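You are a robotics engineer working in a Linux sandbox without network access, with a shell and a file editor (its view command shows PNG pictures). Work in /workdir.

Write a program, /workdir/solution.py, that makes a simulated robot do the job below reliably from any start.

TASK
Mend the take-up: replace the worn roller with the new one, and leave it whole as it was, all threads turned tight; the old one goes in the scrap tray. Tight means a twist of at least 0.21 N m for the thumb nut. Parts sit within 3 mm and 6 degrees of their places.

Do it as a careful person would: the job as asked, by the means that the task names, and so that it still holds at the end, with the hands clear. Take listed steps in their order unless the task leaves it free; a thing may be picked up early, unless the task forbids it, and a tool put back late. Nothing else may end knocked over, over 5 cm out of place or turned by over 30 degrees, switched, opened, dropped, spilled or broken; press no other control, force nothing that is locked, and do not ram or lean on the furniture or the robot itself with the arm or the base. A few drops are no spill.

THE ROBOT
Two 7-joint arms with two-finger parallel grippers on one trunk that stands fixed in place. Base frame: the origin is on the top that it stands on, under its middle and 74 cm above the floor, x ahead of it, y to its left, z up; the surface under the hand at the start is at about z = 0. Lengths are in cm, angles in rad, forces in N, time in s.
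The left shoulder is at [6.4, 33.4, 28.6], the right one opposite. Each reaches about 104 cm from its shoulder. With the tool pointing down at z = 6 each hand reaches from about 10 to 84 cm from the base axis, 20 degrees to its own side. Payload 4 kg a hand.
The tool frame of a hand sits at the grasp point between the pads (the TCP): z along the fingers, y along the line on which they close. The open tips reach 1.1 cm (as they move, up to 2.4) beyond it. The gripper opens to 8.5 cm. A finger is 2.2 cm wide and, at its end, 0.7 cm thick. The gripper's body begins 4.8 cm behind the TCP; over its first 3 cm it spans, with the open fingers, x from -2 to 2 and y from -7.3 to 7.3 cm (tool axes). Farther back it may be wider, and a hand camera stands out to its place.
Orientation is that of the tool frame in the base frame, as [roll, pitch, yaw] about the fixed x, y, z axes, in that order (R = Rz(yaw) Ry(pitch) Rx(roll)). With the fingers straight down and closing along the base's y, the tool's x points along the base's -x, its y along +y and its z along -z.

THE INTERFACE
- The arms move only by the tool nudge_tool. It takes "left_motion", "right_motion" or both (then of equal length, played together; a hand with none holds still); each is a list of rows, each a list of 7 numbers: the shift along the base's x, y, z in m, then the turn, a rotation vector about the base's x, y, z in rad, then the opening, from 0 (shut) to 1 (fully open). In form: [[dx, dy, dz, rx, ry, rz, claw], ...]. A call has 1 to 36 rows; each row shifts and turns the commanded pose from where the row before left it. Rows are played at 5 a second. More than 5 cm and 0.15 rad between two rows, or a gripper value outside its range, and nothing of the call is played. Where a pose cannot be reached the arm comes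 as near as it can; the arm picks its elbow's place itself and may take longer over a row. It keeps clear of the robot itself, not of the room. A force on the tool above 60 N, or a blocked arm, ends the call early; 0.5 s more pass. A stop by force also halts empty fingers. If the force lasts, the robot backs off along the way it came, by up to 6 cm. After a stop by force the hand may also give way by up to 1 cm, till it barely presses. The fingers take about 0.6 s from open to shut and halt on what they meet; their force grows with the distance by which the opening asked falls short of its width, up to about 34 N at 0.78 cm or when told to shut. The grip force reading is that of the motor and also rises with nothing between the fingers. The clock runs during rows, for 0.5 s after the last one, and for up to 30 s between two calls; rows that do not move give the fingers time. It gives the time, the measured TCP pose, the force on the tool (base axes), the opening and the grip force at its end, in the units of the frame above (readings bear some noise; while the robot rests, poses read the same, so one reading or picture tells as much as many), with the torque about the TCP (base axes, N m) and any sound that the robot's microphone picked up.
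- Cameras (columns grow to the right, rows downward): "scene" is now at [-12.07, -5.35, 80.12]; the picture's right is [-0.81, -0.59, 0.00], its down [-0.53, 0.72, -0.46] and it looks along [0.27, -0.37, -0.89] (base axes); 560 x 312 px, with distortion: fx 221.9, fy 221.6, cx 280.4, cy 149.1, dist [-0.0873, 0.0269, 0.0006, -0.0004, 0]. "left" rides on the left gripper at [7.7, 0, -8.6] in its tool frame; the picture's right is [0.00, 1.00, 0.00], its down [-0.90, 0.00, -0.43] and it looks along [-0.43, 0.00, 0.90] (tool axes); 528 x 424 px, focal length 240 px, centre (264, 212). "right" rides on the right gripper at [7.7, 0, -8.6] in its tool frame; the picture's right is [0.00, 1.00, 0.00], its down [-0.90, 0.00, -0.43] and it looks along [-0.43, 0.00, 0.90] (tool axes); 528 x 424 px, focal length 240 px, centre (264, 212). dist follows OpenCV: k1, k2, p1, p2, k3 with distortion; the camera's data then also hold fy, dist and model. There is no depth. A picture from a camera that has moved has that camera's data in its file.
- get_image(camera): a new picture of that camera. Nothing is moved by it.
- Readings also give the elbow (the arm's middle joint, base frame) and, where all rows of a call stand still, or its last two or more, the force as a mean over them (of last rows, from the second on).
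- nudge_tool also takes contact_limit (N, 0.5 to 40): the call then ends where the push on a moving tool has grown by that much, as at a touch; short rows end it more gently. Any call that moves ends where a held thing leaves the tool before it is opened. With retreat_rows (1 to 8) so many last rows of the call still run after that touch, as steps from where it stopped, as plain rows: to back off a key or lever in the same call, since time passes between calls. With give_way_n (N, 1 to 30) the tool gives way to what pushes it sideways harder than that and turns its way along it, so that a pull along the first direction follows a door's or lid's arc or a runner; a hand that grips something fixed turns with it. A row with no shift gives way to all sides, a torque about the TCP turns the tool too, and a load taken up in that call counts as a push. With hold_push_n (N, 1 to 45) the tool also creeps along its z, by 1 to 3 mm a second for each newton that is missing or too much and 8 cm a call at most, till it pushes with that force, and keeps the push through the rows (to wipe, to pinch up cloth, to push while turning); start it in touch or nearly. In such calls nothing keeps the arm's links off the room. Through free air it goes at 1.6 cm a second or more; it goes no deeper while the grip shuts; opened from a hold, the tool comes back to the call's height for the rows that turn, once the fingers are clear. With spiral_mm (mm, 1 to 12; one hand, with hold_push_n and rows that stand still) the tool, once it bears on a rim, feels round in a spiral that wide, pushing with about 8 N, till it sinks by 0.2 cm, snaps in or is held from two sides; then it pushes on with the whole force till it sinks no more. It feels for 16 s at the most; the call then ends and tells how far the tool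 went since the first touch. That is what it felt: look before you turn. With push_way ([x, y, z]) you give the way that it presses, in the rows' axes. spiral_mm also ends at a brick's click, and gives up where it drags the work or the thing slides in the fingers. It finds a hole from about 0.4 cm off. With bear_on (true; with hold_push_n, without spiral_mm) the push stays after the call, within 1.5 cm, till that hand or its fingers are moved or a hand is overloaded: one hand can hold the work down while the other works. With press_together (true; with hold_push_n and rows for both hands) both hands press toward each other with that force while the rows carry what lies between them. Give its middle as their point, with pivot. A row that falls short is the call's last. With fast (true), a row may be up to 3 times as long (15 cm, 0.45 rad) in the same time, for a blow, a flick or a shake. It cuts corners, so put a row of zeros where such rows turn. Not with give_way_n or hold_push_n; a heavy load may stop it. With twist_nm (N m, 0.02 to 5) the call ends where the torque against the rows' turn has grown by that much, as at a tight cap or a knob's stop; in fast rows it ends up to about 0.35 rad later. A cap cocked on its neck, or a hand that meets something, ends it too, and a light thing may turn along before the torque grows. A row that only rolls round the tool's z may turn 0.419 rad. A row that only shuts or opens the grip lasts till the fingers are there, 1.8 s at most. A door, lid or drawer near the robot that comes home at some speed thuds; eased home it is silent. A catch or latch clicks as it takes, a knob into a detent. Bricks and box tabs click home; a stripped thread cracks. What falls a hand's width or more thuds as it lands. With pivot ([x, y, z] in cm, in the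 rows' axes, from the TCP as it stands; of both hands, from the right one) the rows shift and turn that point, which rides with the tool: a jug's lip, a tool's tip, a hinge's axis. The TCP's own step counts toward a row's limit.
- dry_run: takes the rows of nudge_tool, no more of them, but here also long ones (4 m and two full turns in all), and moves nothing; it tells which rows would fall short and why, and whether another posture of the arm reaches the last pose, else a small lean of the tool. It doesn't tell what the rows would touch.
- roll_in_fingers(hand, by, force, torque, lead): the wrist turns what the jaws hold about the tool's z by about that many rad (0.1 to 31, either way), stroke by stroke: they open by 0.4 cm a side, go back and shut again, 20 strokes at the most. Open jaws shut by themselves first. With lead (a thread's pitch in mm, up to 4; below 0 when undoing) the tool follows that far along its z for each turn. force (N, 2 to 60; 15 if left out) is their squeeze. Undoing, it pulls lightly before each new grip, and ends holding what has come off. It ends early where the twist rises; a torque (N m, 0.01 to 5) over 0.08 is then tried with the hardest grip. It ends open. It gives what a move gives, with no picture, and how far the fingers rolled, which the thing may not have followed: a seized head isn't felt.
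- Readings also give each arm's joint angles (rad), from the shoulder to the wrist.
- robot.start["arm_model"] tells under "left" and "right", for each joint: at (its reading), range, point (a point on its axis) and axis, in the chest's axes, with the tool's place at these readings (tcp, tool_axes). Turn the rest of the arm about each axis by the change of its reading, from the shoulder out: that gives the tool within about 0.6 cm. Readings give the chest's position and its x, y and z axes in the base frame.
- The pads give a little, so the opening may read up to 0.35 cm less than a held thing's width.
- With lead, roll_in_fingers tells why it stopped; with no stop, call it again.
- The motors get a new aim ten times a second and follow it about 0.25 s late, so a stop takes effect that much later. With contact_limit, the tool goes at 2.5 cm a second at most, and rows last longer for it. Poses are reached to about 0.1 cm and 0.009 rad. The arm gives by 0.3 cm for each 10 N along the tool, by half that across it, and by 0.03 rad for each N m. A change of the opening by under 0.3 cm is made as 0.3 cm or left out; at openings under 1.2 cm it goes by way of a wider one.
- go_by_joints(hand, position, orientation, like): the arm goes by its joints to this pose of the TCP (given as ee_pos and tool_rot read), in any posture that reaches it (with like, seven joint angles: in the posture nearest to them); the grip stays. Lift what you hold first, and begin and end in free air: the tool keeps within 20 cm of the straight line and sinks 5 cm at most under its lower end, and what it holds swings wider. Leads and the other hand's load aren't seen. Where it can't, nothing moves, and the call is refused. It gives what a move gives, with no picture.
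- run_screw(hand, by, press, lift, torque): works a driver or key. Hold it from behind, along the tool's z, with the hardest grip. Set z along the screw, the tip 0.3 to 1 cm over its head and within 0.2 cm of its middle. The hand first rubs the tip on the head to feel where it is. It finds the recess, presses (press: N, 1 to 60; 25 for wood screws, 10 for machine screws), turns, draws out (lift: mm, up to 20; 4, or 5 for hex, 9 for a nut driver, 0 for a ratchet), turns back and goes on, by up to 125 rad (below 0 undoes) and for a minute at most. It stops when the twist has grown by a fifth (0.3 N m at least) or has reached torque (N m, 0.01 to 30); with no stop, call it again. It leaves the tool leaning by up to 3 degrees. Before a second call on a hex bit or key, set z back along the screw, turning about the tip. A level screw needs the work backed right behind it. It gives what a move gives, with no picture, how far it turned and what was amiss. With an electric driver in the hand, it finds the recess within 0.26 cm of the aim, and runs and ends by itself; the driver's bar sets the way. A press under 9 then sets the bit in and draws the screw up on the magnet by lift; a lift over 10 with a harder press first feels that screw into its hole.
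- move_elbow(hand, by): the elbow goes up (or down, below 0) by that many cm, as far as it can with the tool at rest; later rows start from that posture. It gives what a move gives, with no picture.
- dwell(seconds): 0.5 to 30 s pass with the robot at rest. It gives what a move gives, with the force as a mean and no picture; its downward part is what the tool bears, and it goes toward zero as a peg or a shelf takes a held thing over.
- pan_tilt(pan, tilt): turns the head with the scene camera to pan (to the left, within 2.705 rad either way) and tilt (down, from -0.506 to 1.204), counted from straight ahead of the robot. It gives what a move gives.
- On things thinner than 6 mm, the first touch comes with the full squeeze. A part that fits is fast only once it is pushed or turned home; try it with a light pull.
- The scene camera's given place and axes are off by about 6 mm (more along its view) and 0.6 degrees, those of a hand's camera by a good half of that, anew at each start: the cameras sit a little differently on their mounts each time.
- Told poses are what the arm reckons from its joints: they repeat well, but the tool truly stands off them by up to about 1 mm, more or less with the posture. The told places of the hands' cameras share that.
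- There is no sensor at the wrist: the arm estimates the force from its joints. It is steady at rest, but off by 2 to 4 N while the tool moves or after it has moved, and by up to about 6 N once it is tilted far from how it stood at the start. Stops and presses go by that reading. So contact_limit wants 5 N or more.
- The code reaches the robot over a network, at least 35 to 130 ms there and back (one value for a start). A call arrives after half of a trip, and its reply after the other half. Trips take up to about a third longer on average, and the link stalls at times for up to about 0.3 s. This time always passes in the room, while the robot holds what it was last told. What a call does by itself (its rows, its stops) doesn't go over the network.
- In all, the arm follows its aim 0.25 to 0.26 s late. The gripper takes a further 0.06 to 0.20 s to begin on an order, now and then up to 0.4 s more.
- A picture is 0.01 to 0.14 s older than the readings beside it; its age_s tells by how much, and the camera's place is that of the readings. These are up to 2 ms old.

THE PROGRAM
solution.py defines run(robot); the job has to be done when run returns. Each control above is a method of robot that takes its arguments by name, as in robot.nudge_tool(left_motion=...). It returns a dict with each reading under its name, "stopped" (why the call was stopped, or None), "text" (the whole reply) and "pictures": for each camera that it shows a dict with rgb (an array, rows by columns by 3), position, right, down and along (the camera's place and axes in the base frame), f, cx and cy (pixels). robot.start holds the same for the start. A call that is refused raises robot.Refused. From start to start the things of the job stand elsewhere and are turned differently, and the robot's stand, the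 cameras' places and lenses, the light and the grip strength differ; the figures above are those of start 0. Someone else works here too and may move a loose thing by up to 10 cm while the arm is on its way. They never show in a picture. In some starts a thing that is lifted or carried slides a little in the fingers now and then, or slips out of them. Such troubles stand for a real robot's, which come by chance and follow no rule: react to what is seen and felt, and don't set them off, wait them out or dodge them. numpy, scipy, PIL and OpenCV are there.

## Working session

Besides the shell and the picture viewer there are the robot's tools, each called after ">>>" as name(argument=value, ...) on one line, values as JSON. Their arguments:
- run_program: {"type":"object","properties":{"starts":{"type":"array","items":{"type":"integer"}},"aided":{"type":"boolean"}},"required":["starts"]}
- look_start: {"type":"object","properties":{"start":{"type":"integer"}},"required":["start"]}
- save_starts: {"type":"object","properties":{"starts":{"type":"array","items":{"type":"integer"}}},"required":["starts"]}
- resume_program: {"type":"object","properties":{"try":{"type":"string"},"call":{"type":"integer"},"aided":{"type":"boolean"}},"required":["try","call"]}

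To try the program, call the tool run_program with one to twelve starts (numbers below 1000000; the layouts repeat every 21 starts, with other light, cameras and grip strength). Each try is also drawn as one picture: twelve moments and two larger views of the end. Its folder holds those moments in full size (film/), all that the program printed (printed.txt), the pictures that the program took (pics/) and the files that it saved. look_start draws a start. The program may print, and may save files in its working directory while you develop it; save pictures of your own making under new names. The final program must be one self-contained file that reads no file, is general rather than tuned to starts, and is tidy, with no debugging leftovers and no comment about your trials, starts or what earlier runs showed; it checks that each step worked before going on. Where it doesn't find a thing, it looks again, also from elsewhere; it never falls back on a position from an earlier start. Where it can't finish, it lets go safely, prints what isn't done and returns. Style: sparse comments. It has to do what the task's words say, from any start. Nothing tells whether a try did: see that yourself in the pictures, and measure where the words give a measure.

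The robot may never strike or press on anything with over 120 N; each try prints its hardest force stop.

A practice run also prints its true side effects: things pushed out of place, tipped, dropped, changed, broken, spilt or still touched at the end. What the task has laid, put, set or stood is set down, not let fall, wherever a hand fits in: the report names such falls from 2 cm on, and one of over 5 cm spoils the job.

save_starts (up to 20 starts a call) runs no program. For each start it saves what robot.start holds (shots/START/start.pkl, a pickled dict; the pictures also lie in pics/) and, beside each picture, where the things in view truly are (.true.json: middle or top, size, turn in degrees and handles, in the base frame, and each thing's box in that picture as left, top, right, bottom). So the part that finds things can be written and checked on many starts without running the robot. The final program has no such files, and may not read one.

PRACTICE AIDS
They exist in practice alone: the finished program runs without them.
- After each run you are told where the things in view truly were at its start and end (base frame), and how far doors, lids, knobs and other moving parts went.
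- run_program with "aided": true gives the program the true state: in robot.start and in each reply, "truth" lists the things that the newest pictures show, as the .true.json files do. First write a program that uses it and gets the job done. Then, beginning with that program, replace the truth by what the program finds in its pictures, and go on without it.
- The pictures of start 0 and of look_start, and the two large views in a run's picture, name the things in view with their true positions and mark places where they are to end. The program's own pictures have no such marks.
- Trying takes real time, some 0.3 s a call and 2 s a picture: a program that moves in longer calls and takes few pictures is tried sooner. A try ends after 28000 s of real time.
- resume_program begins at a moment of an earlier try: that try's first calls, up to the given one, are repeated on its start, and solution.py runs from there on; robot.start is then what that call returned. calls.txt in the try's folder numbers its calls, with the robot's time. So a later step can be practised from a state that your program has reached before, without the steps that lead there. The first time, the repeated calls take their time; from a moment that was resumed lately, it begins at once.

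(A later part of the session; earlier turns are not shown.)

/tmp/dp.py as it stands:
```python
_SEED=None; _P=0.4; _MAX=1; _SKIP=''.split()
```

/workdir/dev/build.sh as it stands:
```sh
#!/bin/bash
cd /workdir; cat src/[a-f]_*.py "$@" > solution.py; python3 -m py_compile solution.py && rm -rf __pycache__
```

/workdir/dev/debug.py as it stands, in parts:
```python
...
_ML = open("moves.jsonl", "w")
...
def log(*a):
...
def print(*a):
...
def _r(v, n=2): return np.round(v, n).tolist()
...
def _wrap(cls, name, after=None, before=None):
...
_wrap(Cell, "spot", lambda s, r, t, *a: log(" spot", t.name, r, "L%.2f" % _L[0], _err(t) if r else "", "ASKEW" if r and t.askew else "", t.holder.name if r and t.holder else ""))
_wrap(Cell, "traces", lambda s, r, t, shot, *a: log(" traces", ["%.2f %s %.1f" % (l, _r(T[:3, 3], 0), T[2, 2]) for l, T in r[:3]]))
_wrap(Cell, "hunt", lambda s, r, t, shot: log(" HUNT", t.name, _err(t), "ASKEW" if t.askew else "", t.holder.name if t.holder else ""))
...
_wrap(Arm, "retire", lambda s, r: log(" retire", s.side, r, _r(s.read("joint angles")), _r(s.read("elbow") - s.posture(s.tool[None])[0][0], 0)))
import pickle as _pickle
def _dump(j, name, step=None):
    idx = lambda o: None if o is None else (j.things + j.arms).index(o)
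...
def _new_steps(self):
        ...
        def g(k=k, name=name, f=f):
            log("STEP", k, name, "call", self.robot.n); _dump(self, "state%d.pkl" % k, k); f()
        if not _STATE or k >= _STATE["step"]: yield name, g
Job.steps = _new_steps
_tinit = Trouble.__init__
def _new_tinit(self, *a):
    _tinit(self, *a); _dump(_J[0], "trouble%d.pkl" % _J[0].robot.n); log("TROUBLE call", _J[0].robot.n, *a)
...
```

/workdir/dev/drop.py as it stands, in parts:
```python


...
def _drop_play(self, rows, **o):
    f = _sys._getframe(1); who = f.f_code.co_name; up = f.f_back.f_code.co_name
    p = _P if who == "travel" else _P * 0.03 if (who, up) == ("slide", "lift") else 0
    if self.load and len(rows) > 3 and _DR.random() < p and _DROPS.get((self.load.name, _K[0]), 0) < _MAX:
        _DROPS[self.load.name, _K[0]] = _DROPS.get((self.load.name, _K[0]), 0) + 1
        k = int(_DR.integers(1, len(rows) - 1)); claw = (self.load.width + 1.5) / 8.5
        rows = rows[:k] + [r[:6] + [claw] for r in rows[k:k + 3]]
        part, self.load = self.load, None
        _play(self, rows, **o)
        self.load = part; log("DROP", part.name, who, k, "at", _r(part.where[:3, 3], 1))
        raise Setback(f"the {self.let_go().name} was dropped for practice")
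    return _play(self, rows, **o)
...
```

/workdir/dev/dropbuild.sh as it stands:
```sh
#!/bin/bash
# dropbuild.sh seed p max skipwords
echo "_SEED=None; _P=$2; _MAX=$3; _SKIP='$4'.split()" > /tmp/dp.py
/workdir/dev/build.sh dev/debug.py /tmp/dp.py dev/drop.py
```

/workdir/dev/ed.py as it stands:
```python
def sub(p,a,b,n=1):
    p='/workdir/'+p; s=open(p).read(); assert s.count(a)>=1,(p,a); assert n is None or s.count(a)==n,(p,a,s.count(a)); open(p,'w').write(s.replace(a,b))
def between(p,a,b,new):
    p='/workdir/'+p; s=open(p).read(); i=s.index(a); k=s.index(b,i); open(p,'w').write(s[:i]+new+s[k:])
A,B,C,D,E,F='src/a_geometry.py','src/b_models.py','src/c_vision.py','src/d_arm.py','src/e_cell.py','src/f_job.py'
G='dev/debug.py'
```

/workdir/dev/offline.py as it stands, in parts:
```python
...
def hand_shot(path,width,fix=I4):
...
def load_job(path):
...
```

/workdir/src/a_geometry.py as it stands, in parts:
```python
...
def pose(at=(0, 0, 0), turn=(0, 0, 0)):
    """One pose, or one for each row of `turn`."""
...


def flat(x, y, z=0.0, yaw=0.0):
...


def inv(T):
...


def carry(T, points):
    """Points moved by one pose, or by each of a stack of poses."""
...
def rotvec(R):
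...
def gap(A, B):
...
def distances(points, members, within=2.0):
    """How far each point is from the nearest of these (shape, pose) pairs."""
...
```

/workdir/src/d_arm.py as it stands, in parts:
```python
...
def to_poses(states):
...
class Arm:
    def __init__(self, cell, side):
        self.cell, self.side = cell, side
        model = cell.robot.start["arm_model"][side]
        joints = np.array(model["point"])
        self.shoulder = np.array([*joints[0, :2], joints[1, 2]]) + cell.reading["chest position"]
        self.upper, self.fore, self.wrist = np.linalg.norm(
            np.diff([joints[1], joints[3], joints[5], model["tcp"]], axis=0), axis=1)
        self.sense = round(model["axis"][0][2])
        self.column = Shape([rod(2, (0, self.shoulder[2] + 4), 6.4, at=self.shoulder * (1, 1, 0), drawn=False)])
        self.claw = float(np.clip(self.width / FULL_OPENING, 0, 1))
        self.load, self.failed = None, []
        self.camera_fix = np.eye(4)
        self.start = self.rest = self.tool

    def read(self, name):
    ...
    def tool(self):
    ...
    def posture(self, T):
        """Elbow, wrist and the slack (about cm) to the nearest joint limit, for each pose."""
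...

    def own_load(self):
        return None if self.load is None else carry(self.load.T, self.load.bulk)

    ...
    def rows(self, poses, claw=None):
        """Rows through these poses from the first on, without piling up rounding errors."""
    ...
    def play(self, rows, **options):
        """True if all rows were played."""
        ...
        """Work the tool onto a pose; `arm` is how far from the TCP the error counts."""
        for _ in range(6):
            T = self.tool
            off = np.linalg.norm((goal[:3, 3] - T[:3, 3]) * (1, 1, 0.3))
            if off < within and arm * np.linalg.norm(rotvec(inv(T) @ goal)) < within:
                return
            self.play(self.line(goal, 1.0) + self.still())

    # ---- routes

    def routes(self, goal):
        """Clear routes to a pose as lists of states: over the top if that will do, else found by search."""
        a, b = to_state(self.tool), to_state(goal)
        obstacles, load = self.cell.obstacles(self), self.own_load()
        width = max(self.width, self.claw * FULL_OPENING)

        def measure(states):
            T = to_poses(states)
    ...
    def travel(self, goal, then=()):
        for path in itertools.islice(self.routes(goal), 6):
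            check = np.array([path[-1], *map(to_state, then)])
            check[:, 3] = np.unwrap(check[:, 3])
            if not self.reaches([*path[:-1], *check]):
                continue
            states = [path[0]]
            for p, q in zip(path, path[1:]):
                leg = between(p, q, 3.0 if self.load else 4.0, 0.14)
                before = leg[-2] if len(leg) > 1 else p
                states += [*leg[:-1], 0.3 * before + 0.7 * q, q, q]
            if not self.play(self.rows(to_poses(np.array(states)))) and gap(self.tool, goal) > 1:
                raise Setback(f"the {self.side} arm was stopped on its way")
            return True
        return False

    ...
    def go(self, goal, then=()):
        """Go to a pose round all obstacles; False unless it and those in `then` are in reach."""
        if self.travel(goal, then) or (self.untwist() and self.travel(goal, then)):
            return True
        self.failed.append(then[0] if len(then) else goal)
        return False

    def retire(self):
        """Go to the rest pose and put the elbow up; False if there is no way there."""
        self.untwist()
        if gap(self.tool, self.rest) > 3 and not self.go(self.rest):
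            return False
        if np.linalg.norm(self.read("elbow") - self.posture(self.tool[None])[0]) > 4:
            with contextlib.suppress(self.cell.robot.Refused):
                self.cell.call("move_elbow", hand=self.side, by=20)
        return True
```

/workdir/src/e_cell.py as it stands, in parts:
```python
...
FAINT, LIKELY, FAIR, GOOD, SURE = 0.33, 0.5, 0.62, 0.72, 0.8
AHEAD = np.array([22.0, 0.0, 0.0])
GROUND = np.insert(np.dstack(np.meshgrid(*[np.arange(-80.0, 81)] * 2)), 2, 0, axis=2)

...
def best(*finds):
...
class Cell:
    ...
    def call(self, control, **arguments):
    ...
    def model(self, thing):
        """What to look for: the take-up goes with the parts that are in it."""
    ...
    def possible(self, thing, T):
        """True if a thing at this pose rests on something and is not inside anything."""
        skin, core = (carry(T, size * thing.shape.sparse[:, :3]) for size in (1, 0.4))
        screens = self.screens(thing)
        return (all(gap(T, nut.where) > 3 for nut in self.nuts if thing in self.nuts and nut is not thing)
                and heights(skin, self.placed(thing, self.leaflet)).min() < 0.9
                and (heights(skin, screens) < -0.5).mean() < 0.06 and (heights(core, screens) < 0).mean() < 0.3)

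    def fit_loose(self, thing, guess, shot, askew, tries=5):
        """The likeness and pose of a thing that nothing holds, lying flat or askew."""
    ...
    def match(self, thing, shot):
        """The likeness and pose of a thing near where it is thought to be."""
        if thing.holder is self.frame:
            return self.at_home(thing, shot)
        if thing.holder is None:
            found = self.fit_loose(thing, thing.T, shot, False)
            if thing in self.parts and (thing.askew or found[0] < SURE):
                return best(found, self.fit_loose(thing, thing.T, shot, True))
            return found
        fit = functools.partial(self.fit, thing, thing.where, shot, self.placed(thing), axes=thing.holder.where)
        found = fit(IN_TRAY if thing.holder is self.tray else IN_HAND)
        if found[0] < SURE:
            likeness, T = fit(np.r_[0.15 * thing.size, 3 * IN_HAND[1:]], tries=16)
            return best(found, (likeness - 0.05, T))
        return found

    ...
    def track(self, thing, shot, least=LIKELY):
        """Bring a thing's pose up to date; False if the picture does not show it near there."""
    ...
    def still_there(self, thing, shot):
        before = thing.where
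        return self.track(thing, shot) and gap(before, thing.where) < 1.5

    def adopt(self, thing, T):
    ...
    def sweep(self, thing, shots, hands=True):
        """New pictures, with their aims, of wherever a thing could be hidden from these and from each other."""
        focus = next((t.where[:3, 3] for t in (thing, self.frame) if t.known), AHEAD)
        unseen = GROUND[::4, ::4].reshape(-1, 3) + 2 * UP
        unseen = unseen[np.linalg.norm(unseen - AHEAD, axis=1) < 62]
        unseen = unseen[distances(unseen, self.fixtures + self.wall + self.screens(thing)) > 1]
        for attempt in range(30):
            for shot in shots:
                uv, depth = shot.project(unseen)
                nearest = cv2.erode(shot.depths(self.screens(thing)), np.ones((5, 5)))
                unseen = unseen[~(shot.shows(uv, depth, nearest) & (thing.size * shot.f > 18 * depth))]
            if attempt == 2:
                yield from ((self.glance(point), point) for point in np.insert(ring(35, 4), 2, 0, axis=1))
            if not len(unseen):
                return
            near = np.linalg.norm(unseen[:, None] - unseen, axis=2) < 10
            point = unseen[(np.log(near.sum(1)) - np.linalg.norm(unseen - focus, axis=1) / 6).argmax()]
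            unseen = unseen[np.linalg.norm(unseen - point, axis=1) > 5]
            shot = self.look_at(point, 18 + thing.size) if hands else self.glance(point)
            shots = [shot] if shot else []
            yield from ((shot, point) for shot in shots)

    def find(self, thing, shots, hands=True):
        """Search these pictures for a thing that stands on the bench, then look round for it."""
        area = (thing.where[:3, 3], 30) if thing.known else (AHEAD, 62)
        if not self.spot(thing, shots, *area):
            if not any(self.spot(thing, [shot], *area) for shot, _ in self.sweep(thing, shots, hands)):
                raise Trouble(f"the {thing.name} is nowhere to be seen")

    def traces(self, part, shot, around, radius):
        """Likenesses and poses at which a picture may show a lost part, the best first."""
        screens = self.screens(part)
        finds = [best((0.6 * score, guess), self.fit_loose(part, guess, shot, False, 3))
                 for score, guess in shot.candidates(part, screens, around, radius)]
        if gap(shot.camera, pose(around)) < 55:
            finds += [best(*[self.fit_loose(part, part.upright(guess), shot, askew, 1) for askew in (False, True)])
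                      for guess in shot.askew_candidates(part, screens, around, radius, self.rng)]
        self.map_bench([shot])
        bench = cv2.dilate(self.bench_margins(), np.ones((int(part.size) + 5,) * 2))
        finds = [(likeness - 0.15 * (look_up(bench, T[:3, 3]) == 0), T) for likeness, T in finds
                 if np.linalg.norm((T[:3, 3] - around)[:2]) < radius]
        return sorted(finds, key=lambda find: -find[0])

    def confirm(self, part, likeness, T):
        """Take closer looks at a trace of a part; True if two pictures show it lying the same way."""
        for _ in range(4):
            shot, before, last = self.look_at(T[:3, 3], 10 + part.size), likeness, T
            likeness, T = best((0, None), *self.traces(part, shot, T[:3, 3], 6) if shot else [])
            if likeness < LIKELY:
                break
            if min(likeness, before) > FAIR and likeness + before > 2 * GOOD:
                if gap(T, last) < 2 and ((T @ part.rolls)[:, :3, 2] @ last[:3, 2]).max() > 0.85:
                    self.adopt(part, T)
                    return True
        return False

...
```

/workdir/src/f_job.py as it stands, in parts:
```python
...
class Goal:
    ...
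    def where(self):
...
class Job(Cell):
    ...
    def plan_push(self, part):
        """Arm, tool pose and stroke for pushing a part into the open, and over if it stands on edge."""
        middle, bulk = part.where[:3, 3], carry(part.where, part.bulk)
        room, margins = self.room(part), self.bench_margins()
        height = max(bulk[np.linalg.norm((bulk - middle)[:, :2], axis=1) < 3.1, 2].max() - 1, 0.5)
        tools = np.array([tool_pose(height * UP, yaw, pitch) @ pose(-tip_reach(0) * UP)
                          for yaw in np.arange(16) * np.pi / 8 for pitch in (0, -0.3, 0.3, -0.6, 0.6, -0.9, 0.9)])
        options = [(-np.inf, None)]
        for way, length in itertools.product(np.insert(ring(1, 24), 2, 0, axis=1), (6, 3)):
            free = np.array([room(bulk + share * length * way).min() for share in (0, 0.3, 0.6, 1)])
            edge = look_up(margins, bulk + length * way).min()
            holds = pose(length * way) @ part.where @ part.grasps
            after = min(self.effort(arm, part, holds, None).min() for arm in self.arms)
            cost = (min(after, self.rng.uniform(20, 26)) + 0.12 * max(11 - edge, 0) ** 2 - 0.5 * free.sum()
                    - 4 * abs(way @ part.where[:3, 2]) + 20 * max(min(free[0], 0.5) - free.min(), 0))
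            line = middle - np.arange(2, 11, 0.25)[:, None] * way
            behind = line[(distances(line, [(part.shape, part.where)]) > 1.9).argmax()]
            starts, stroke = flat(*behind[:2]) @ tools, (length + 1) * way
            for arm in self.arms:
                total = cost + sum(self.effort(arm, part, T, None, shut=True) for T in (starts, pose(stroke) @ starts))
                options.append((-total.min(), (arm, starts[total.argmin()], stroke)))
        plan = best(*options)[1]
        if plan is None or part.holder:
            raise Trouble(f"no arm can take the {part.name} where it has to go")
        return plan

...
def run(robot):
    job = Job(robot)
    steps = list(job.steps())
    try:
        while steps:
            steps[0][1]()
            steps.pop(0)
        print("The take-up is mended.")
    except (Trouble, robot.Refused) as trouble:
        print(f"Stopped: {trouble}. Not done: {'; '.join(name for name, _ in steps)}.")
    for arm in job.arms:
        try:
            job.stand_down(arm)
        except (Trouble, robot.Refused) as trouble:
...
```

View /tmp/m.png

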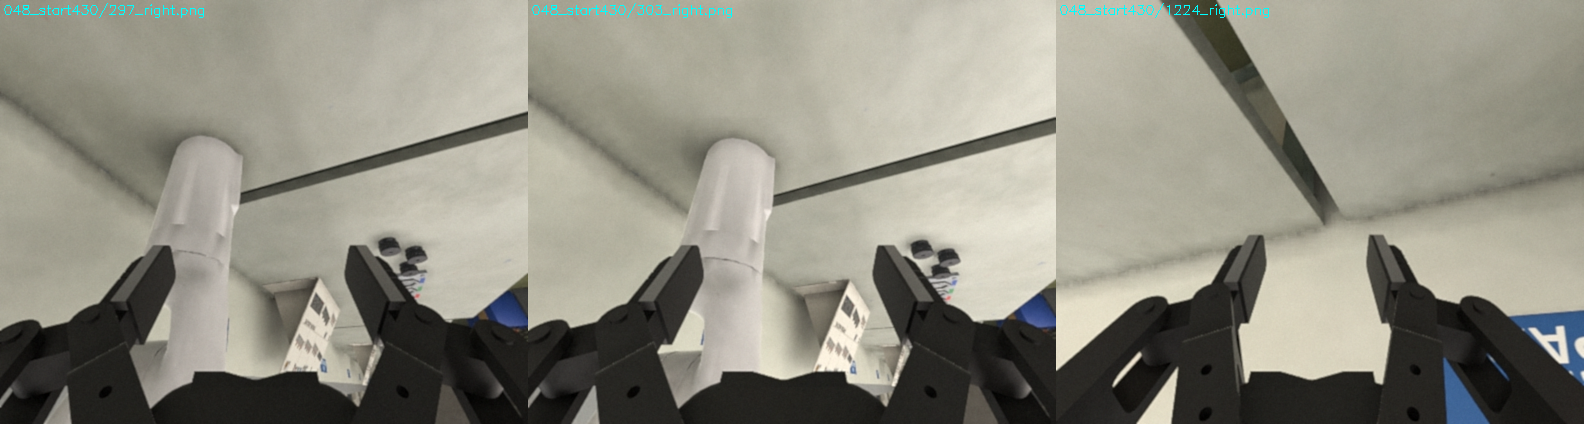

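```bash
cd /workdir && rm -rf /tmp/src_bak5 && cp -r src /tmp/src_bak5 && python3 - <<'E'
exec(open('/workdir/dev/ed.py').read())
# elbow
sub(D,'''        model = cell.robot.start["arm_model"][side]
''','''        self.model = model = {key: np.array(value) for key, value in cell.robot.start["arm_model"][side].items()}
''')
sub(D,'joints = np.array(model["point"])','joints = model["point"]')
sub(D,'''    def own_load(self):''','''    def elbows(self, poses):
        """Where the elbow wanders as the tool goes through these poses and the joints turn as little as they can."""
        angles, elbows = self.read("joint angles") - self.model["at"], []
        for goal in np.repeat(poses, 2, 0):
            T, points, axes = pose(self.cell.reading["chest position"]), [], []
            for point, axis, angle in zip(self.model["point"], self.model["axis"], angles):
                points.append(carry(T, point))
                axes.append(T[:3, :3] @ axis)
                T = T @ pose(point, axis * angle) @ pose(-point)
            T = T @ pose(self.model["tcp"], rotvec(self.model["tool_axes"].T))
            slopes = np.c_[np.cross(axes, T[:3, 3] - points), axes].T
            angles += np.linalg.pinv(slopes) @ np.r_[(goal - T)[:3, 3], rotvec(goal @ inv(T))]
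            elbows.append(points[3])
        return np.array(elbows[1::2])

    def own_load(self):''')
sub(D,'''    # ---- routes
''','''    def raise_elbow(self):
        if np.linalg.norm(self.read("elbow") - self.posture(self.tool[None])[0]) > 4:
            with contextlib.suppress(self.cell.robot.Refused):
                self.cell.call("move_elbow", hand=self.side, by=20)

    def follow(self, poses):
        """Go through poses, putting the elbow up on the way if it would come near the wall; False if stopped."""
        def free_run():
            return np.cumprod(distances(self.elbows(poses), self.cell.wall, 5) > least).sum()

        least = min(distances(self.elbows(poses[:1]), self.cell.wall, 5)[0] - 1, 4)
        while len(poses) > 1:
            if free_run() < len(poses):
                self.raise_elbow()
            count = free_run()
            if count < 2 or not self.play(self.rows(poses[:count])):
                return False
            poses = poses[count - 1:]
        return True

    # ---- routes
''')
sub(D,'''            if not self.play(self.rows(to_poses(np.array(states)))) and gap(self.tool, goal) > 1:
''','''            if not self.follow(to_poses(np.array(states))) and gap(self.tool, goal) > 1:
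                self.failed += 3 * [*then, goal][:1]
''')
sub(D,'self.failed.append(then[0] if len(then) else goal)','self.failed += [*then, goal][:1]')
sub(D,'''        if np.linalg.norm(self.read("elbow") - self.posture(self.tool[None])[0]) > 4:
            with contextlib.suppress(self.cell.robot.Refused):
                self.cell.call("move_elbow", hand=self.side, by=20)
        return True
''','''        self.raise_elbow()
        return True
''')
# nuts
sub(E,'gap(T, nut.where) > 3 for','gap(T, nut.where) > 2.4 for')
sub(E,'''                return best(found, self.fit_loose(thing, thing.T, shot, True))
            return found
''','''                found = best(found, self.fit_loose(thing, thing.T, shot, True))
            if thing in self.nuts and found[0] < GOOD:
                likeness, T = self.fit_loose(thing, thing.T @ pose(turn=(np.pi, 0, 0)), shot, False)
                found = best(found, (likeness - 0.05, T))
            return found
''')
sub(E,'''        return self.track(thing, shot) and gap(before, thing.where) < 1.5
''','''        return self.track(thing, shot) and gap(before, thing.where) < 1.5 and before[:3, 2] @ thing.where[:3, 2] > 0.7
''')
sub(E,'''            likeness, T = best((0, None), *self.traces(part, shot, T[:3, 3], 6) if shot else [])
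''','''            finds = self.traces(part, shot, T[:3, 3], 6) if shot else []
            likeness, T = best((0, None), *finds)
            likeness -= 0.15 * any(rival > likeness - 0.05 and gap(T, at) > part.size / 2 for rival, at in finds)
''')
sub(E,'''                 if np.linalg.norm((T[:3, 3] - around)[:2]) < radius]''','''                 if np.linalg.norm((T[:3, 3] - around)[:2]) < radius and gap(T, pose(AHEAD)) < RANGE]''')
sub(E,'AHEAD = np.array([22.0, 0.0, 0.0])\n','AHEAD, RANGE = np.array([22.0, 0.0, 0.0]), 62  # where things are looked for\n')
sub(E,'axis=1) < 62]','axis=1) < RANGE]')
sub(E,'(AHEAD, 62)','(AHEAD, RANGE)')
sub(F,'''        middle, bulk = part.where[:3, 3], carry(part.where, part.bulk)
''','''        middle, bulk, skin = (carry(part.where, p) for p in (np.zeros(3), part.bulk, part.shape.sparse[:, :3]))
''')
sub(F,'max(bulk[np.linalg.norm((bulk - middle)[:, :2], axis=1) < 3.1, 2].max() - 1, 0.5)','max(skin[np.linalg.norm((skin - middle)[:, :2], axis=1) < 3.1, 2].max() - 1, 0.5)')
sub(G,'import pickle as _pickle\n','''_wrap(Arm, "raise_elbow", before=lambda s: __import__("sys")._getframe(2).f_code.co_name == "follow" and log("ELBOW", s.side, _r(s.read("elbow"), 0), _r(s.posture(s.tool[None])[0][0], 0), "wall", _r(distances(s.read("elbow")[None], s.cell.wall, 50)[0], 1)))
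_follow = Arm.follow
def _new_follow(s, poses):
    e = s.elbows(poses); r = _follow(s, poses)
    _ML.write(__import__("json").dumps(dict(k="follow", side=s.side, ok=bool(r), n=len(poses), t=s.cell.reading["time_s"], pred=e[-1].tolist(), got=s.read("elbow").tolist(), nominal=s.posture(s.tool[None])[0][0].tolist(), wall=float(distances(e, s.cell.wall, 50).min()), end=float(distances(s.read("elbow")[None], s.cell.wall, 50)[0]))) + "\\n")
    return r
Arm.follow = _new_follow
import pickle as _pickle
''')
sub('dev/drop.py','p = _P if who == "travel"','p = _P if who == "follow"')
sub(G,'''_wrap(Cell, "traces", lambda s, r, t, shot, *a: log(" traces", ["%.2f %s %.1f" % (l, _r(T[:3, 3], 0), T[2, 2]) for l, T in r[:3]]))''','''_wrap(Cell, "traces", lambda s, r, t, shot, *a: log(" traces", ["%.2f %s %.1f" % (l, _r(T[:3, 3], 0), T[2, 2]) for l, T in r[:1] + [x for x in r if gap(x[1], r[0][1]) > t.size / 2][:1]]))''')
E
awk 'length>120' src/*.py
cat > /tmp/t_flip.py <<'E'
exec(open('/workdir/dev/offline.py').read())
run='048_start440'
j=load_job(f'/workdir/runs/{run}/state10.pkl')
f=sorted(glob.glob(f'/workdir/runs/{run}/pics/*.png'),key=lambda p:int(os.path.basename(p).split('_')[0]))
L=[l.split() for l in open(f'/workdir/runs/{run}/log.txt') if ' pic ' in l]; f=f[len(f)-len(L):]
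for t in (839.7,847.3):
    p=min(zip(f,L),key=lambda x:abs(float(x[1][0])-t))[0]
    s=hand_shot(p,5.4,j.arms[0].camera_fix); n=j.nuts[1]; T0=n.T
    print(j.match(n,s)[0], j.still_there(n,s), n.T[:3,2].round(2), n.T[:3,3].round(2), n.askew); n.T=T0
a=j.arms[0]; t=time.time(); e=a.elbows(np.array([a.tool]*30)); print(time.time()-t, e[0], a.read('elbow'))
E
python3 /tmp/t_flip.py
```

```text
0.7540780828246567 False [-0. -0.  1.] [ 31.91 -19.98   1.1 ] False
0.43144730947926524 False [-0. -0.  1.] [ 31.91 -19.98   1.1 ] False
0.02066493034362793 [ 1.2220765   8.69750374 62.61712218] [ 1.2   8.71 62.61]
```

```bash
cd /workdir && python3 - <<'E'
exec(open('/workdir/dev/ed.py').read())
sub(E,'self.fit_loose(thing, thing.T @ pose(turn=(np.pi, 0, 0)), shot, False)','self.fit_loose(thing, found[1] @ pose(turn=(np.pi, 0, 0)), shot, False)')
E
cat > /tmp/t_flip.py <<'E'
exec(open('/workdir/dev/offline.py').read())
run='048_start440'
j=load_job(f'/workdir/runs/{run}/state10.pkl')
f=sorted(glob.glob(f'/workdir/runs/{run}/pics/*.png'),key=lambda p:int(os.path.basename(p).split('_')[0]))
L=[l.split() for l in open(f'/workdir/runs/{run}/log.txt') if ' pic ' in l]; f=f[len(f)-len(L):]
for t,xy in ((839.7,(31.9,-20)),(847.3,(30.9,-19.2)),(886.1,(25.9,-8)),(897.1,(26.1,-7.8)),(906,(26.3,-7.5)),(954.9,(25.7,-8.1))):
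    p=min(zip(f,L),key=lambda x:abs(float(x[1][0])-t))[0]
    s=hand_shot(p,5.4,j.arms[0].camera_fix); n=j.nuts[1]; n.T=flat(*xy,1.1)
    print(t,[(round(l,2),T[2,2].round(1)) for l,T in (j.match(n,s) for _ in range(5))])
E
python3 /tmp/t_flip.py
```

```text
839.7 [(np.float64(0.53), np.float64(-1.0)), (np.float64(0.75), np.float64(-1.0)), (np.float64(0.74), np.float64(-1.0)), (np.float64(0.58), np.float64(1.0)), (np.float64(0.75), np.float64(-1.0))]
847.3 [(np.float64(0.72), np.float64(-1.0)), (np.float64(0.72), np.float64(-1.0)), (np.float64(0.72), np.float64(-1.0)), (np.float64(0.72), np.float64(-1.0)), (np.float64(0.59), np.float64(1.0))]
886.1 [(np.float64(0.68), np.float64(-1.0)), (np.float64(0.68), np.float64(-1.0)), (np.float64(0.68), np.float64(-1.0)), (np.float64(0.68), np.float64(-1.0)), (np.float64(0.68), np.float64(-1.0))]
897.1 [(np.float64(0.76), np.float64(-1.0)), (np.float64(0.76), np.float64(-1.0)), (np.float64(0.76), np.float64(-1.0)), (np.float64(0.76), np.float64(-1.0)), (np.float64(0.76), np.float64(-1.0))]
906 [(np.float64(0.72), np.float64(-1.0)), (np.float64(0.72), np.float64(-1.0)), (np.float64(0.72), np.float64(-1.0)), (np.float64(0.72), np.float64(-1.0)), (np.float64(0.72), np.float64(-1.0))]
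954.9 [(np.float64(0.76), np.float64(-1.0)), (np.float64(0.76), np.float64(-1.0)), (np.float64(0.62), np.float64(1.0)), (np.float64(0.76), np.float64(-1.0)), (np.float64(0.76), np.float64(-1.0))]
```

```bash
cd /workdir && python3 - <<'E'
exec(open('/workdir/dev/ed.py').read())
sub(F,'''    except (Trouble, robot.Refused) as trouble:
        print(f"Stopped''','''    except Exception as trouble:
        print(f"Stopped''')
sub(F,'''        except (Trouble, robot.Refused) as trouble:
            print(f"The {arm.side}''','''        except Exception as trouble:
            print(f"The {arm.side}''')
sub(G,'''_dump(self, "state%d.pkl" % k, k); f()
''','''_dump(self, "state%d.pkl" % k, k)
            try: f()
            except Trouble: raise
            except Exception: print("CRASH", __import__("traceback").format_exc()); raise
''')
E
dev/dropbuild.sh 0 0.4 1 ""
```

```text
(no output)
```

>>> run_program(starts=[441,445,449,451,454,458,461,465,468,472], aided=true)

```text
start 441: the program ran to its end; ended at 1686 s after 820 calls; force stops 0; side effects: wj roller worn was dropped, not set down; wj roller steel was dropped, not set down; wj bridge was dropped, not set down; picture: runs/050_start441/film.png
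truly, at the start (base frame, cm): take-up frame middle [11.8, -16.6, 6.5], turned -62.0 degrees; new roller middle [35.6, -47.1, 2.1], turned -80.0 degrees; steel roller middle [11.8, -16.6, 7.9], turned -62.0 degrees; bridge bar middle [11.8, -16.6, 10.7], turned -62.0 degrees; thumb nut middle [8.3, -10.0, 12.4], turned -62.0 degrees; thumb nut middle [15.2, -23.3, 12.4], turned -62.0 degrees; worn roller middle [11.8, -16.6, 3.7], turned -62.0 degrees; scrap tray top [47.2, -39.0, 0.4], turned -45.0 degrees; take-up leaflet middle [46.7, -7.3, 13.3], turned -41.0 degrees; scrap tray middle [47.2, -39.0, 1.4], turned -45.0 degrees
truly, at the end (base frame, cm): take-up frame middle [11.8, -16.7, 6.5], turned -62.0 degrees; new roller middle [11.8, -16.6, 3.7], turned -62.0 degrees; steel roller middle [11.8, -16.6, 7.9], turned -62.0 degrees; bridge bar middle [11.8, -16.6, 10.7], turned -62.0 degrees; thumb nut middle [8.3, -10.0, 12.4], turned 40.0 degrees; thumb nut middle [15.3, -23.3, 12.4], turned -147.0 degrees; worn roller middle [47.4, -39.1, 2.5], turned 135.0 degrees; scrap tray top [47.3, -39.1, 0.4], turned -45.0 degrees; take-up leaflet middle [46.7, -7.3, 13.3], turned -41.0 degrees
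400 Trying again: the bridge bar was dropped for practice.
446 Trying again: the steel roller was dropped for practice.
498 Trying again: the worn roller was dropped for practice.
593 Trying again: the new roller did not go down into its place.
598 Trying again: the new roller was dropped for practice.
630 Trying again: the new roller is not where it was.
717 Trying again: the steel roller was dropped for practice.
799 Trying again: the bridge bar was dropped for practice.
1079 Trying again: the first thumb nut is not where it was.
1208 Trying again: the first thumb nut was dropped for practice.
1360 Trying again: the first thumb nut is stuck.
1680 The take-up is mended.

start 445: the program ran to its end; ended at 658 s after 407 calls; force stops 0; side effects: none; picture: runs/050_start445/film.png
truly, at the start (base frame, cm): take-up frame middle [13.3, -16.7, 6.5], turned -16.0 degrees; new roller middle [38.0, -45.9, 2.1], turned -32.0 degrees; steel roller middle [13.3, -16.7, 7.9], turned -16.0 degrees; bridge bar middle [13.3, -16.7, 10.7], turned -16.0 degrees; thumb nut middle [6.1, -14.6, 12.4], turned -16.0 degrees; thumb nut middle [20.5, -18.8, 12.4], turned -16.0 degrees; scrap tray top [47.2, -39.0, 0.4], turned -45.0 degrees; take-up leaflet middle [51.6, -16.9, 13.3], turned -43.0 degrees; scrap tray middle [47.2, -39.0, 1.4], turned -45.0 degrees
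truly, at the end (base frame, cm): take-up frame middle [13.3, -16.8, 6.5], turned -16.0 degrees; new roller middle [20.0, 10.0, 2.1], turned 0.0 degrees; steel roller middle [34.0, -28.1, 2.1], turned -150.0 degrees; bridge bar middle [21.8, 1.4, 0.6], turned 171.0 degrees; thumb nut middle [24.3, -6.1, 1.1], turned 79.0 degrees; thumb nut middle [32.0, -20.2, 1.1], turned 13.0 degrees; worn roller middle [47.4, -39.1, 2.5], turned -45.0 degrees; take-up leaflet middle [51.6, -16.9, 13.3], turned -43.0 degrees
329 Trying again: the second thumb nut was dropped for practice.
391 Trying again: the bridge bar was dropped for practice.
481 Trying again: the worn roller was dropped for practice.
569 Trying again: the new roller was dropped for practice.
625 Trying again: the right arm cannot get out of the way.
628 Trying again: the right arm cannot get out of the way.
631 Trying again: the right arm cannot get out of the way.
636 Trying again: the right arm cannot get out of the way.
640 Trying again: the right arm cannot get out of the way.
643 Trying again: the right arm cannot get out of the way.
646 Trying again: the right arm cannot get out of the way.
650 Trying again: the right arm cannot get out of the way.
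654 Trying again: the right arm cannot get out of the way.
654 Stopped: the step went wrong too often. Not done: put in the new roller; put in the steel roller; put in the bridge bar; screw the second thumb nut on tight; screw the first thumb nut on tight.

start 449: the program ran to its end; ended at 1062 s after 525 calls; force stops 0; side effects: none; picture: runs/050_start449/film.png
truly, at the start (base frame, cm): take-up frame middle [14.5, 6.1, 6.5], turned -72.0 degrees; new roller middle [4.9, -13.9, 2.1], turned -109.0 degrees; steel roller middle [14.5, 6.1, 7.9], turned -72.0 degrees; bridge bar middle [14.5, 6.1, 10.7], turned -72.0 degrees; thumb nut middle [12.2, 13.2, 12.4], turned -72.0 degrees; thumb nut middle [16.8, -1.0, 12.4], turned -72.0 degrees; worn roller middle [14.5, 6.1, 3.7], turned -72.0 degrees; scrap tray top [25.8, -31.0, 0.4], turned -90.0 degrees; take-up leaflet middle [52.1, -0.7, 13.3], turned -89.0 degrees; scrap tray middle [25.8, -31.0, 1.4], turned -90.0 degrees
truly, at the end (base frame, cm): take-up frame middle [14.5, 6.1, 6.5], turned -73.0 degrees; new roller middle [14.5, 6.1, 3.7], turned 107.0 degrees; steel roller middle [14.5, 6.1, 7.9], turned -73.0 degrees; bridge bar middle [14.4, 6.1, 10.7], turned -72.0 degrees; thumb nut middle [12.3, 13.2, 12.4], turned -63.0 degrees; thumb nut middle [16.7, -1.1, 12.4], turned -59.0 degrees; worn roller middle [25.9, -31.0, 2.5], turned -90.0 degrees; scrap tray top [25.8, -31.0, 0.4], turned -90.0 degrees; scrap tray middle [25.8, -31.0, 1.4], turned -90.0 degrees
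522 Trying again: the new roller was dropped for practice.
601 Trying again: the steel roller was dropped for practice.
1055 The take-up is mended.

start 451: the program ran to its end; ended at 1358 s after 712 calls; force stops 0; side effects: none; picture: runs/050_start451/film.png
truly, at the start (base frame, cm): take-up frame middle [14.4, -17.7, 6.5], turned -76.0 degrees; new roller middle [26.6, -34.4, 2.1], turned -7.0 degrees; steel roller middle [14.4, -17.7, 7.9], turned -76.0 degrees; bridge bar middle [14.4, -17.7, 10.7], turned -76.0 degrees; thumb nut middle [12.6, -10.4, 12.4], turned -76.0 degrees; thumb nut middle [16.3, -25.0, 12.4], turned -76.0 degrees; worn roller middle [14.4, -17.7, 3.7], turned -76.0 degrees; scrap tray top [47.2, -39.0, 0.4], turned -45.0 degrees; take-up leaflet middle [51.6, -14.7, 13.3], turned -40.0 degrees; scrap tray middle [47.2, -39.0, 1.4], turned -45.0 degrees
truly, at the end (base frame, cm): take-up frame middle [14.4, -17.7, 6.5], turned -76.0 degrees; new roller middle [14.4, -17.7, 3.7], turned -76.0 degrees; steel roller middle [14.4, -17.7, 7.9], turned -77.0 degrees; bridge bar middle [14.4, -17.7, 10.7], turned -76.0 degrees; thumb nut middle [12.6, -10.4, 12.4], turned -155.0 degrees; thumb nut middle [16.2, -25.0, 12.4], turned 9.0 degrees; worn roller middle [47.3, -39.1, 2.5], turned -45.0 degrees; scrap tray top [47.2, -39.0, 0.4], turned -45.0 degrees; take-up leaflet middle [51.6, -14.7, 13.3], turned -40.0 degrees; scrap tray middle [47.2, -39.0, 1.4], turned -45.0 degrees
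410 Trying again: the bridge bar was dropped for practice.
636 Trying again: the steel roller was dropped for practice.
711 Trying again: the bridge bar was dropped for practice.
964 Trying again: the first thumb nut was dropped for practice.
1353 The take-up is mended.

start 454: the program ran to its end; ended at 1555 s after 732 calls; force stops 0; side effects: wj roller steel was dropped, not set down; wj roller worn was dropped, not set down; wj bridge was dropped, not set down; picture: runs/050_start454/film.png
truly, at the start (base frame, cm): take-up frame middle [12.8, -15.2, 6.5], turned -42.0 degrees; new roller middle [20.7, -42.6, 2.1], turned -18.0 degrees; steel roller middle [12.8, -15.2, 7.9], turned -42.0 degrees; bridge bar middle [12.8, -15.2, 10.7], turned -42.0 degrees; thumb nut middle [7.2, -10.2, 12.4], turned -42.0 degrees; thumb nut middle [18.4, -20.2, 12.4], turned -42.0 degrees; scrap tray top [47.2, -39.0, 0.4], turned -45.0 degrees; take-up leaflet middle [41.0, -5.4, 13.3], turned -40.0 degrees; scrap tray middle [47.2, -39.0, 1.4], turned -45.0 degrees
truly, at the end (base frame, cm): take-up frame middle [12.8, -15.2, 6.5], turned -42.0 degrees; new roller middle [12.7, -15.2, 3.7], turned -42.0 degrees; steel roller middle [12.8, -15.1, 7.9], turned -42.0 degrees; bridge bar middle [12.8, -15.1, 10.7], turned -41.0 degrees; thumb nut middle [7.2, -10.2, 12.4], turned 75.0 degrees; thumb nut middle [18.4, -20.2, 12.4], turned 170.0 degrees; worn roller middle [47.2, -39.0, 2.5], turned -45.0 degrees; scrap tray top [47.2, -39.0, 0.4], turned -45.0 degrees; take-up leaflet middle [40.9, -5.7, 13.3], turned -39.0 degrees
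205 Trying again: the first thumb nut was dropped for practice.
341 Trying again: the second thumb nut was dropped for practice.
491 Trying again: the worn roller was dropped for practice.
621 Trying again: the steel roller was dropped for practice.
711 Trying again: the bridge bar was dropped for practice.
867 Trying again: the fingers met something on their way to the second thumb nut.
897 Trying again: the fingers met something on their way to the second thumb nut.
1191 Trying again: the first thumb nut is not where it was.
1551 The take-up is mended.

start 458: the program ran to its end; ended at 1258 s after 650 calls; force stops 0; side effects: none; picture: runs/050_start458/film.png
truly, at the start (base frame, cm): take-up frame middle [9.1, -16.8, 6.5], turned -48.0 degrees; new roller middle [20.0, -48.1, 2.1], turned -78.0 degrees; steel roller middle [9.1, -16.8, 7.9], turned -48.0 degrees; bridge bar middle [9.1, -16.8, 10.7], turned -48.0 degrees; thumb nut middle [4.1, -11.2, 12.4], turned -48.0 degrees; thumb nut middle [14.1, -22.4, 12.4], turned -48.0 degrees; worn roller middle [9.1, -16.8, 3.7], turned -48.0 degrees; scrap tray top [47.2, -39.0, 0.4], turned -45.0 degrees; take-up leaflet middle [47.4, -5.1, 13.3], turned -48.0 degrees; scrap tray middle [47.2, -39.0, 1.4], turned -45.0 degrees
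truly, at the end (base frame, cm): take-up frame middle [9.2, -16.7, 6.5], turned -49.0 degrees; new roller middle [9.2, -16.8, 3.7], turned -49.0 degrees; steel roller middle [9.1, -16.8, 7.9], turned -49.0 degrees; bridge bar middle [9.1, -16.7, 10.7], turned -48.0 degrees; thumb nut middle [4.2, -11.1, 12.4], turned 56.0 degrees; thumb nut middle [14.1, -22.4, 12.4], turned -108.0 degrees; worn roller middle [47.3, -39.0, 2.5], turned -45.0 degrees; scrap tray top [47.2, -39.0, 0.4], turned -45.0 degrees; take-up leaflet middle [47.4, -5.1, 13.3], turned -48.0 degrees; scrap tray middle [47.2, -39.0, 1.4], turned -45.0 degrees
652 Trying again: the new roller was dropped for practice.
1250 The take-up is mended.

start 461: the program ran to its end; ended at 1286 s after 598 calls; force stops 0; side effects: none; picture: runs/050_start461/film.png
truly, at the start (base frame, cm): take-up frame middle [12.8, -18.5, 6.5], turned -35.0 degrees; new roller middle [21.6, -40.8, 2.1], turned -54.0 degrees; steel roller middle [12.8, -18.5, 7.9], turned -35.0 degrees; bridge bar middle [12.8, -18.5, 10.7], turned -35.0 degrees; thumb nut middle [6.6, -14.2, 12.4], turned -35.0 degrees; thumb nut middle [19.0, -22.8, 12.4], turned -35.0 degrees; scrap tray top [47.2, -39.0, 0.4], turned -45.0 degrees; take-up leaflet middle [48.9, -7.2, 13.3], turned -46.0 degrees; scrap tray middle [47.2, -39.0, 1.4], turned -45.0 degrees; metal zip coil middle [78.5, 29.0, 9.4], turned -135.0 degrees
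truly, at the end (base frame, cm): take-up frame middle [12.8, -18.5, 6.5], turned -35.0 degrees; new roller middle [12.7, -18.5, 3.7], turned -35.0 degrees; steel roller middle [12.8, -18.5, 7.9], turned -35.0 degrees; bridge bar middle [12.8, -18.5, 10.7], turned -34.0 degrees; thumb nut middle [6.6, -14.2, 12.4], turned 128.0 degrees; thumb nut middle [18.9, -22.8, 12.4], turned 72.0 degrees; worn roller middle [47.3, -39.0, 2.5], turned -45.0 degrees; scrap tray top [47.2, -39.0, 0.4], turned -45.0 degrees; take-up leaflet middle [48.9, -7.2, 13.3], turned -46.0 degrees
369 Trying again: the bridge bar was dropped for practice.
396 Trying again: the fingers missed the bridge bar.
504 Trying again: the worn roller was dropped for practice.
562 Trying again: the worn roller slipped out of the fingers.
697 Trying again: the steel roller was dropped for practice.
739 Trying again: the steel roller slipped out of the fingers.
867 Trying again: the second thumb nut is not where it was.
1281 The take-up is mended.

start 465: the program ran to its end; ended at 1393 s after 660 calls; force stops 0; side effects: wj bridge was dropped, not set down; wj roller steel was dropped, not set down; wj roller new was dropped, not set down; picture: runs/050_start465/film.png
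truly, at the start (base frame, cm): take-up frame middle [12.5, -17.0, 6.5], turned -17.0 degrees; new roller middle [25.0, -54.7, 2.1], turned -37.0 degrees; steel roller middle [12.5, -17.0, 7.9], turned -17.0 degrees; bridge bar middle [12.5, -17.0, 10.7], turned -17.0 degrees; thumb nut middle [5.3, -14.7, 12.4], turned -17.0 degrees; thumb nut middle [19.7, -19.2, 12.4], turned -17.0 degrees; scrap tray top [47.2, -39.0, 0.4], turned -45.0 degrees; take-up leaflet middle [48.5, -5.9, 13.3], turned -50.0 degrees; scrap tray middle [47.2, -39.0, 1.4], turned -45.0 degrees
truly, at the end (base frame, cm): take-up frame middle [12.5, -17.0, 6.5], turned -17.0 degrees; new roller middle [12.5, -16.9, 3.7], turned -17.0 degrees; steel roller middle [12.5, -17.0, 7.9], turned -17.0 degrees; bridge bar middle [12.5, -17.0, 10.7], turned -17.0 degrees; thumb nut middle [5.3, -14.7, 12.4], turned -53.0 degrees; thumb nut middle [19.7, -19.2, 12.4], turned 88.0 degrees; worn roller middle [47.2, -39.0, 2.5], turned -45.0 degrees; scrap tray top [47.2, -39.0, 0.4], turned -45.0 degrees; take-up leaflet middle [48.6, -5.9, 13.3], turned -50.0 degrees; scrap tray middle [47.2, -39.0, 1.4], turned -45.0 degrees
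328 Trying again: the second thumb nut was dropped for practice.
414 Trying again: the bridge bar was dropped for practice.
498 Trying again: the steel roller was dropped for practice.
633 Trying again: the new roller was dropped for practice.
761 Trying again: the steel roller was dropped for practice.
838 Trying again: the bridge bar was dropped for practice.
1011 Trying again: the second thumb nut was dropped for practice.
1389 The take-up is mended.

start 468: the program ran to its end; ended at 1636 s after 764 calls; force stops 0; side effects: none; picture: runs/050_start468/film.png
truly, at the start (base frame, cm): take-up frame middle [12.8, -19.1, 6.5], turned -56.0 degrees; new roller middle [20.9, -42.7, 2.1], turned -65.0 degrees; steel roller middle [12.8, -19.1, 7.9], turned -56.0 degrees; bridge bar middle [12.8, -19.1, 10.7], turned -56.0 degrees; thumb nut middle [8.6, -12.9, 12.4], turned -56.0 degrees; thumb nut middle [17.0, -25.3, 12.4], turned -56.0 degrees; worn roller middle [12.8, -19.1, 3.7], turned -56.0 degrees; scrap tray top [47.2, -39.0, 0.4], turned -45.0 degrees; take-up leaflet middle [51.6, -18.4, 13.3], turned -48.0 degrees; scrap tray middle [47.2, -39.0, 1.4], turned -45.0 degrees
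truly, at the end (base frame, cm): take-up frame middle [12.8, -19.1, 6.5], turned -56.0 degrees; new roller middle [12.8, -19.1, 3.7], turned -56.0 degrees; steel roller middle [12.8, -19.1, 7.9], turned -56.0 degrees; bridge bar middle [12.8, -19.1, 10.7], turned -56.0 degrees; thumb nut middle [8.6, -12.9, 12.4], turned -125.0 degrees; thumb nut middle [17.0, -25.3, 12.4], turned -57.0 degrees; worn roller middle [47.3, -39.0, 2.5], turned -45.0 degrees; scrap tray top [47.2, -39.0, 0.4], turned -45.0 degrees; take-up leaflet middle [51.7, -18.4, 13.3], turned -48.0 degrees
366 Trying again: the second thumb nut was dropped for practice.
545 Trying again: the bridge bar was dropped for practice.
594 Trying again: the steel roller was dropped for practice.
693 Trying again: the worn roller was dropped for practice.
861 Trying again: the steel roller was dropped for practice.
982 Trying again: the second thumb nut is not where it was.
1052 Trying again: the second thumb nut was dropped for practice.
1092 Trying again: the left arm was stopped on its way.
1631 The take-up is mended.

start 472: the program ran to its end; ended at 850 s after 390 calls; force stops 0; side effects: none; picture: runs/050_start472/film.png
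truly, at the start (base frame, cm): take-up frame middle [14.4, -17.7, 6.5], turned -76.0 degrees; new roller middle [26.6, -34.4, 2.1], turned -7.0 degrees; steel roller middle [14.4, -17.7, 7.9], turned -76.0 degrees; bridge bar middle [14.4, -17.7, 10.7], turned -76.0 degrees; thumb nut middle [12.6, -10.4, 12.4], turned -76.0 degrees; thumb nut middle [16.3, -25.0, 12.4], turned -76.0 degrees; worn roller middle [14.4, -17.7, 3.7], turned -76.0 degrees; scrap tray top [47.2, -39.0, 0.4], turned -45.0 degrees; take-up leaflet middle [51.6, -14.7, 13.3], turned -40.0 degrees; scrap tray middle [47.2, -39.0, 1.4], turned -45.0 degrees
truly, at the end (base frame, cm): take-up frame middle [14.4, -17.7, 6.5], turned -76.0 degrees; new roller middle [14.4, -17.7, 3.7], turned -76.0 degrees; steel roller middle [14.4, -17.6, 7.9], turned -76.0 degrees; bridge bar middle [14.4, -17.7, 10.7], turned -76.0 degrees; thumb nut middle [32.8, -13.1, 1.6], turned 9.0 degrees; thumb nut middle [30.3, -29.9, 1.1], turned 134.0 degrees; worn roller middle [47.3, -39.1, 2.5], turned 135.0 degrees; scrap tray top [47.2, -39.0, 0.4], turned -45.0 degrees; take-up leaflet middle [51.6, -14.7, 13.3], turned -40.0 degrees
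373 Trying again: the second thumb nut was dropped for practice.
511 Trying again: the worn roller was dropped for practice.
714 Trying again: the second thumb nut was dropped for practice.
827 Stopped: no arm can take the second thumb nut where it has to go. Not done: screw the second thumb nut on tight; screw the first thumb nut on tight.
```

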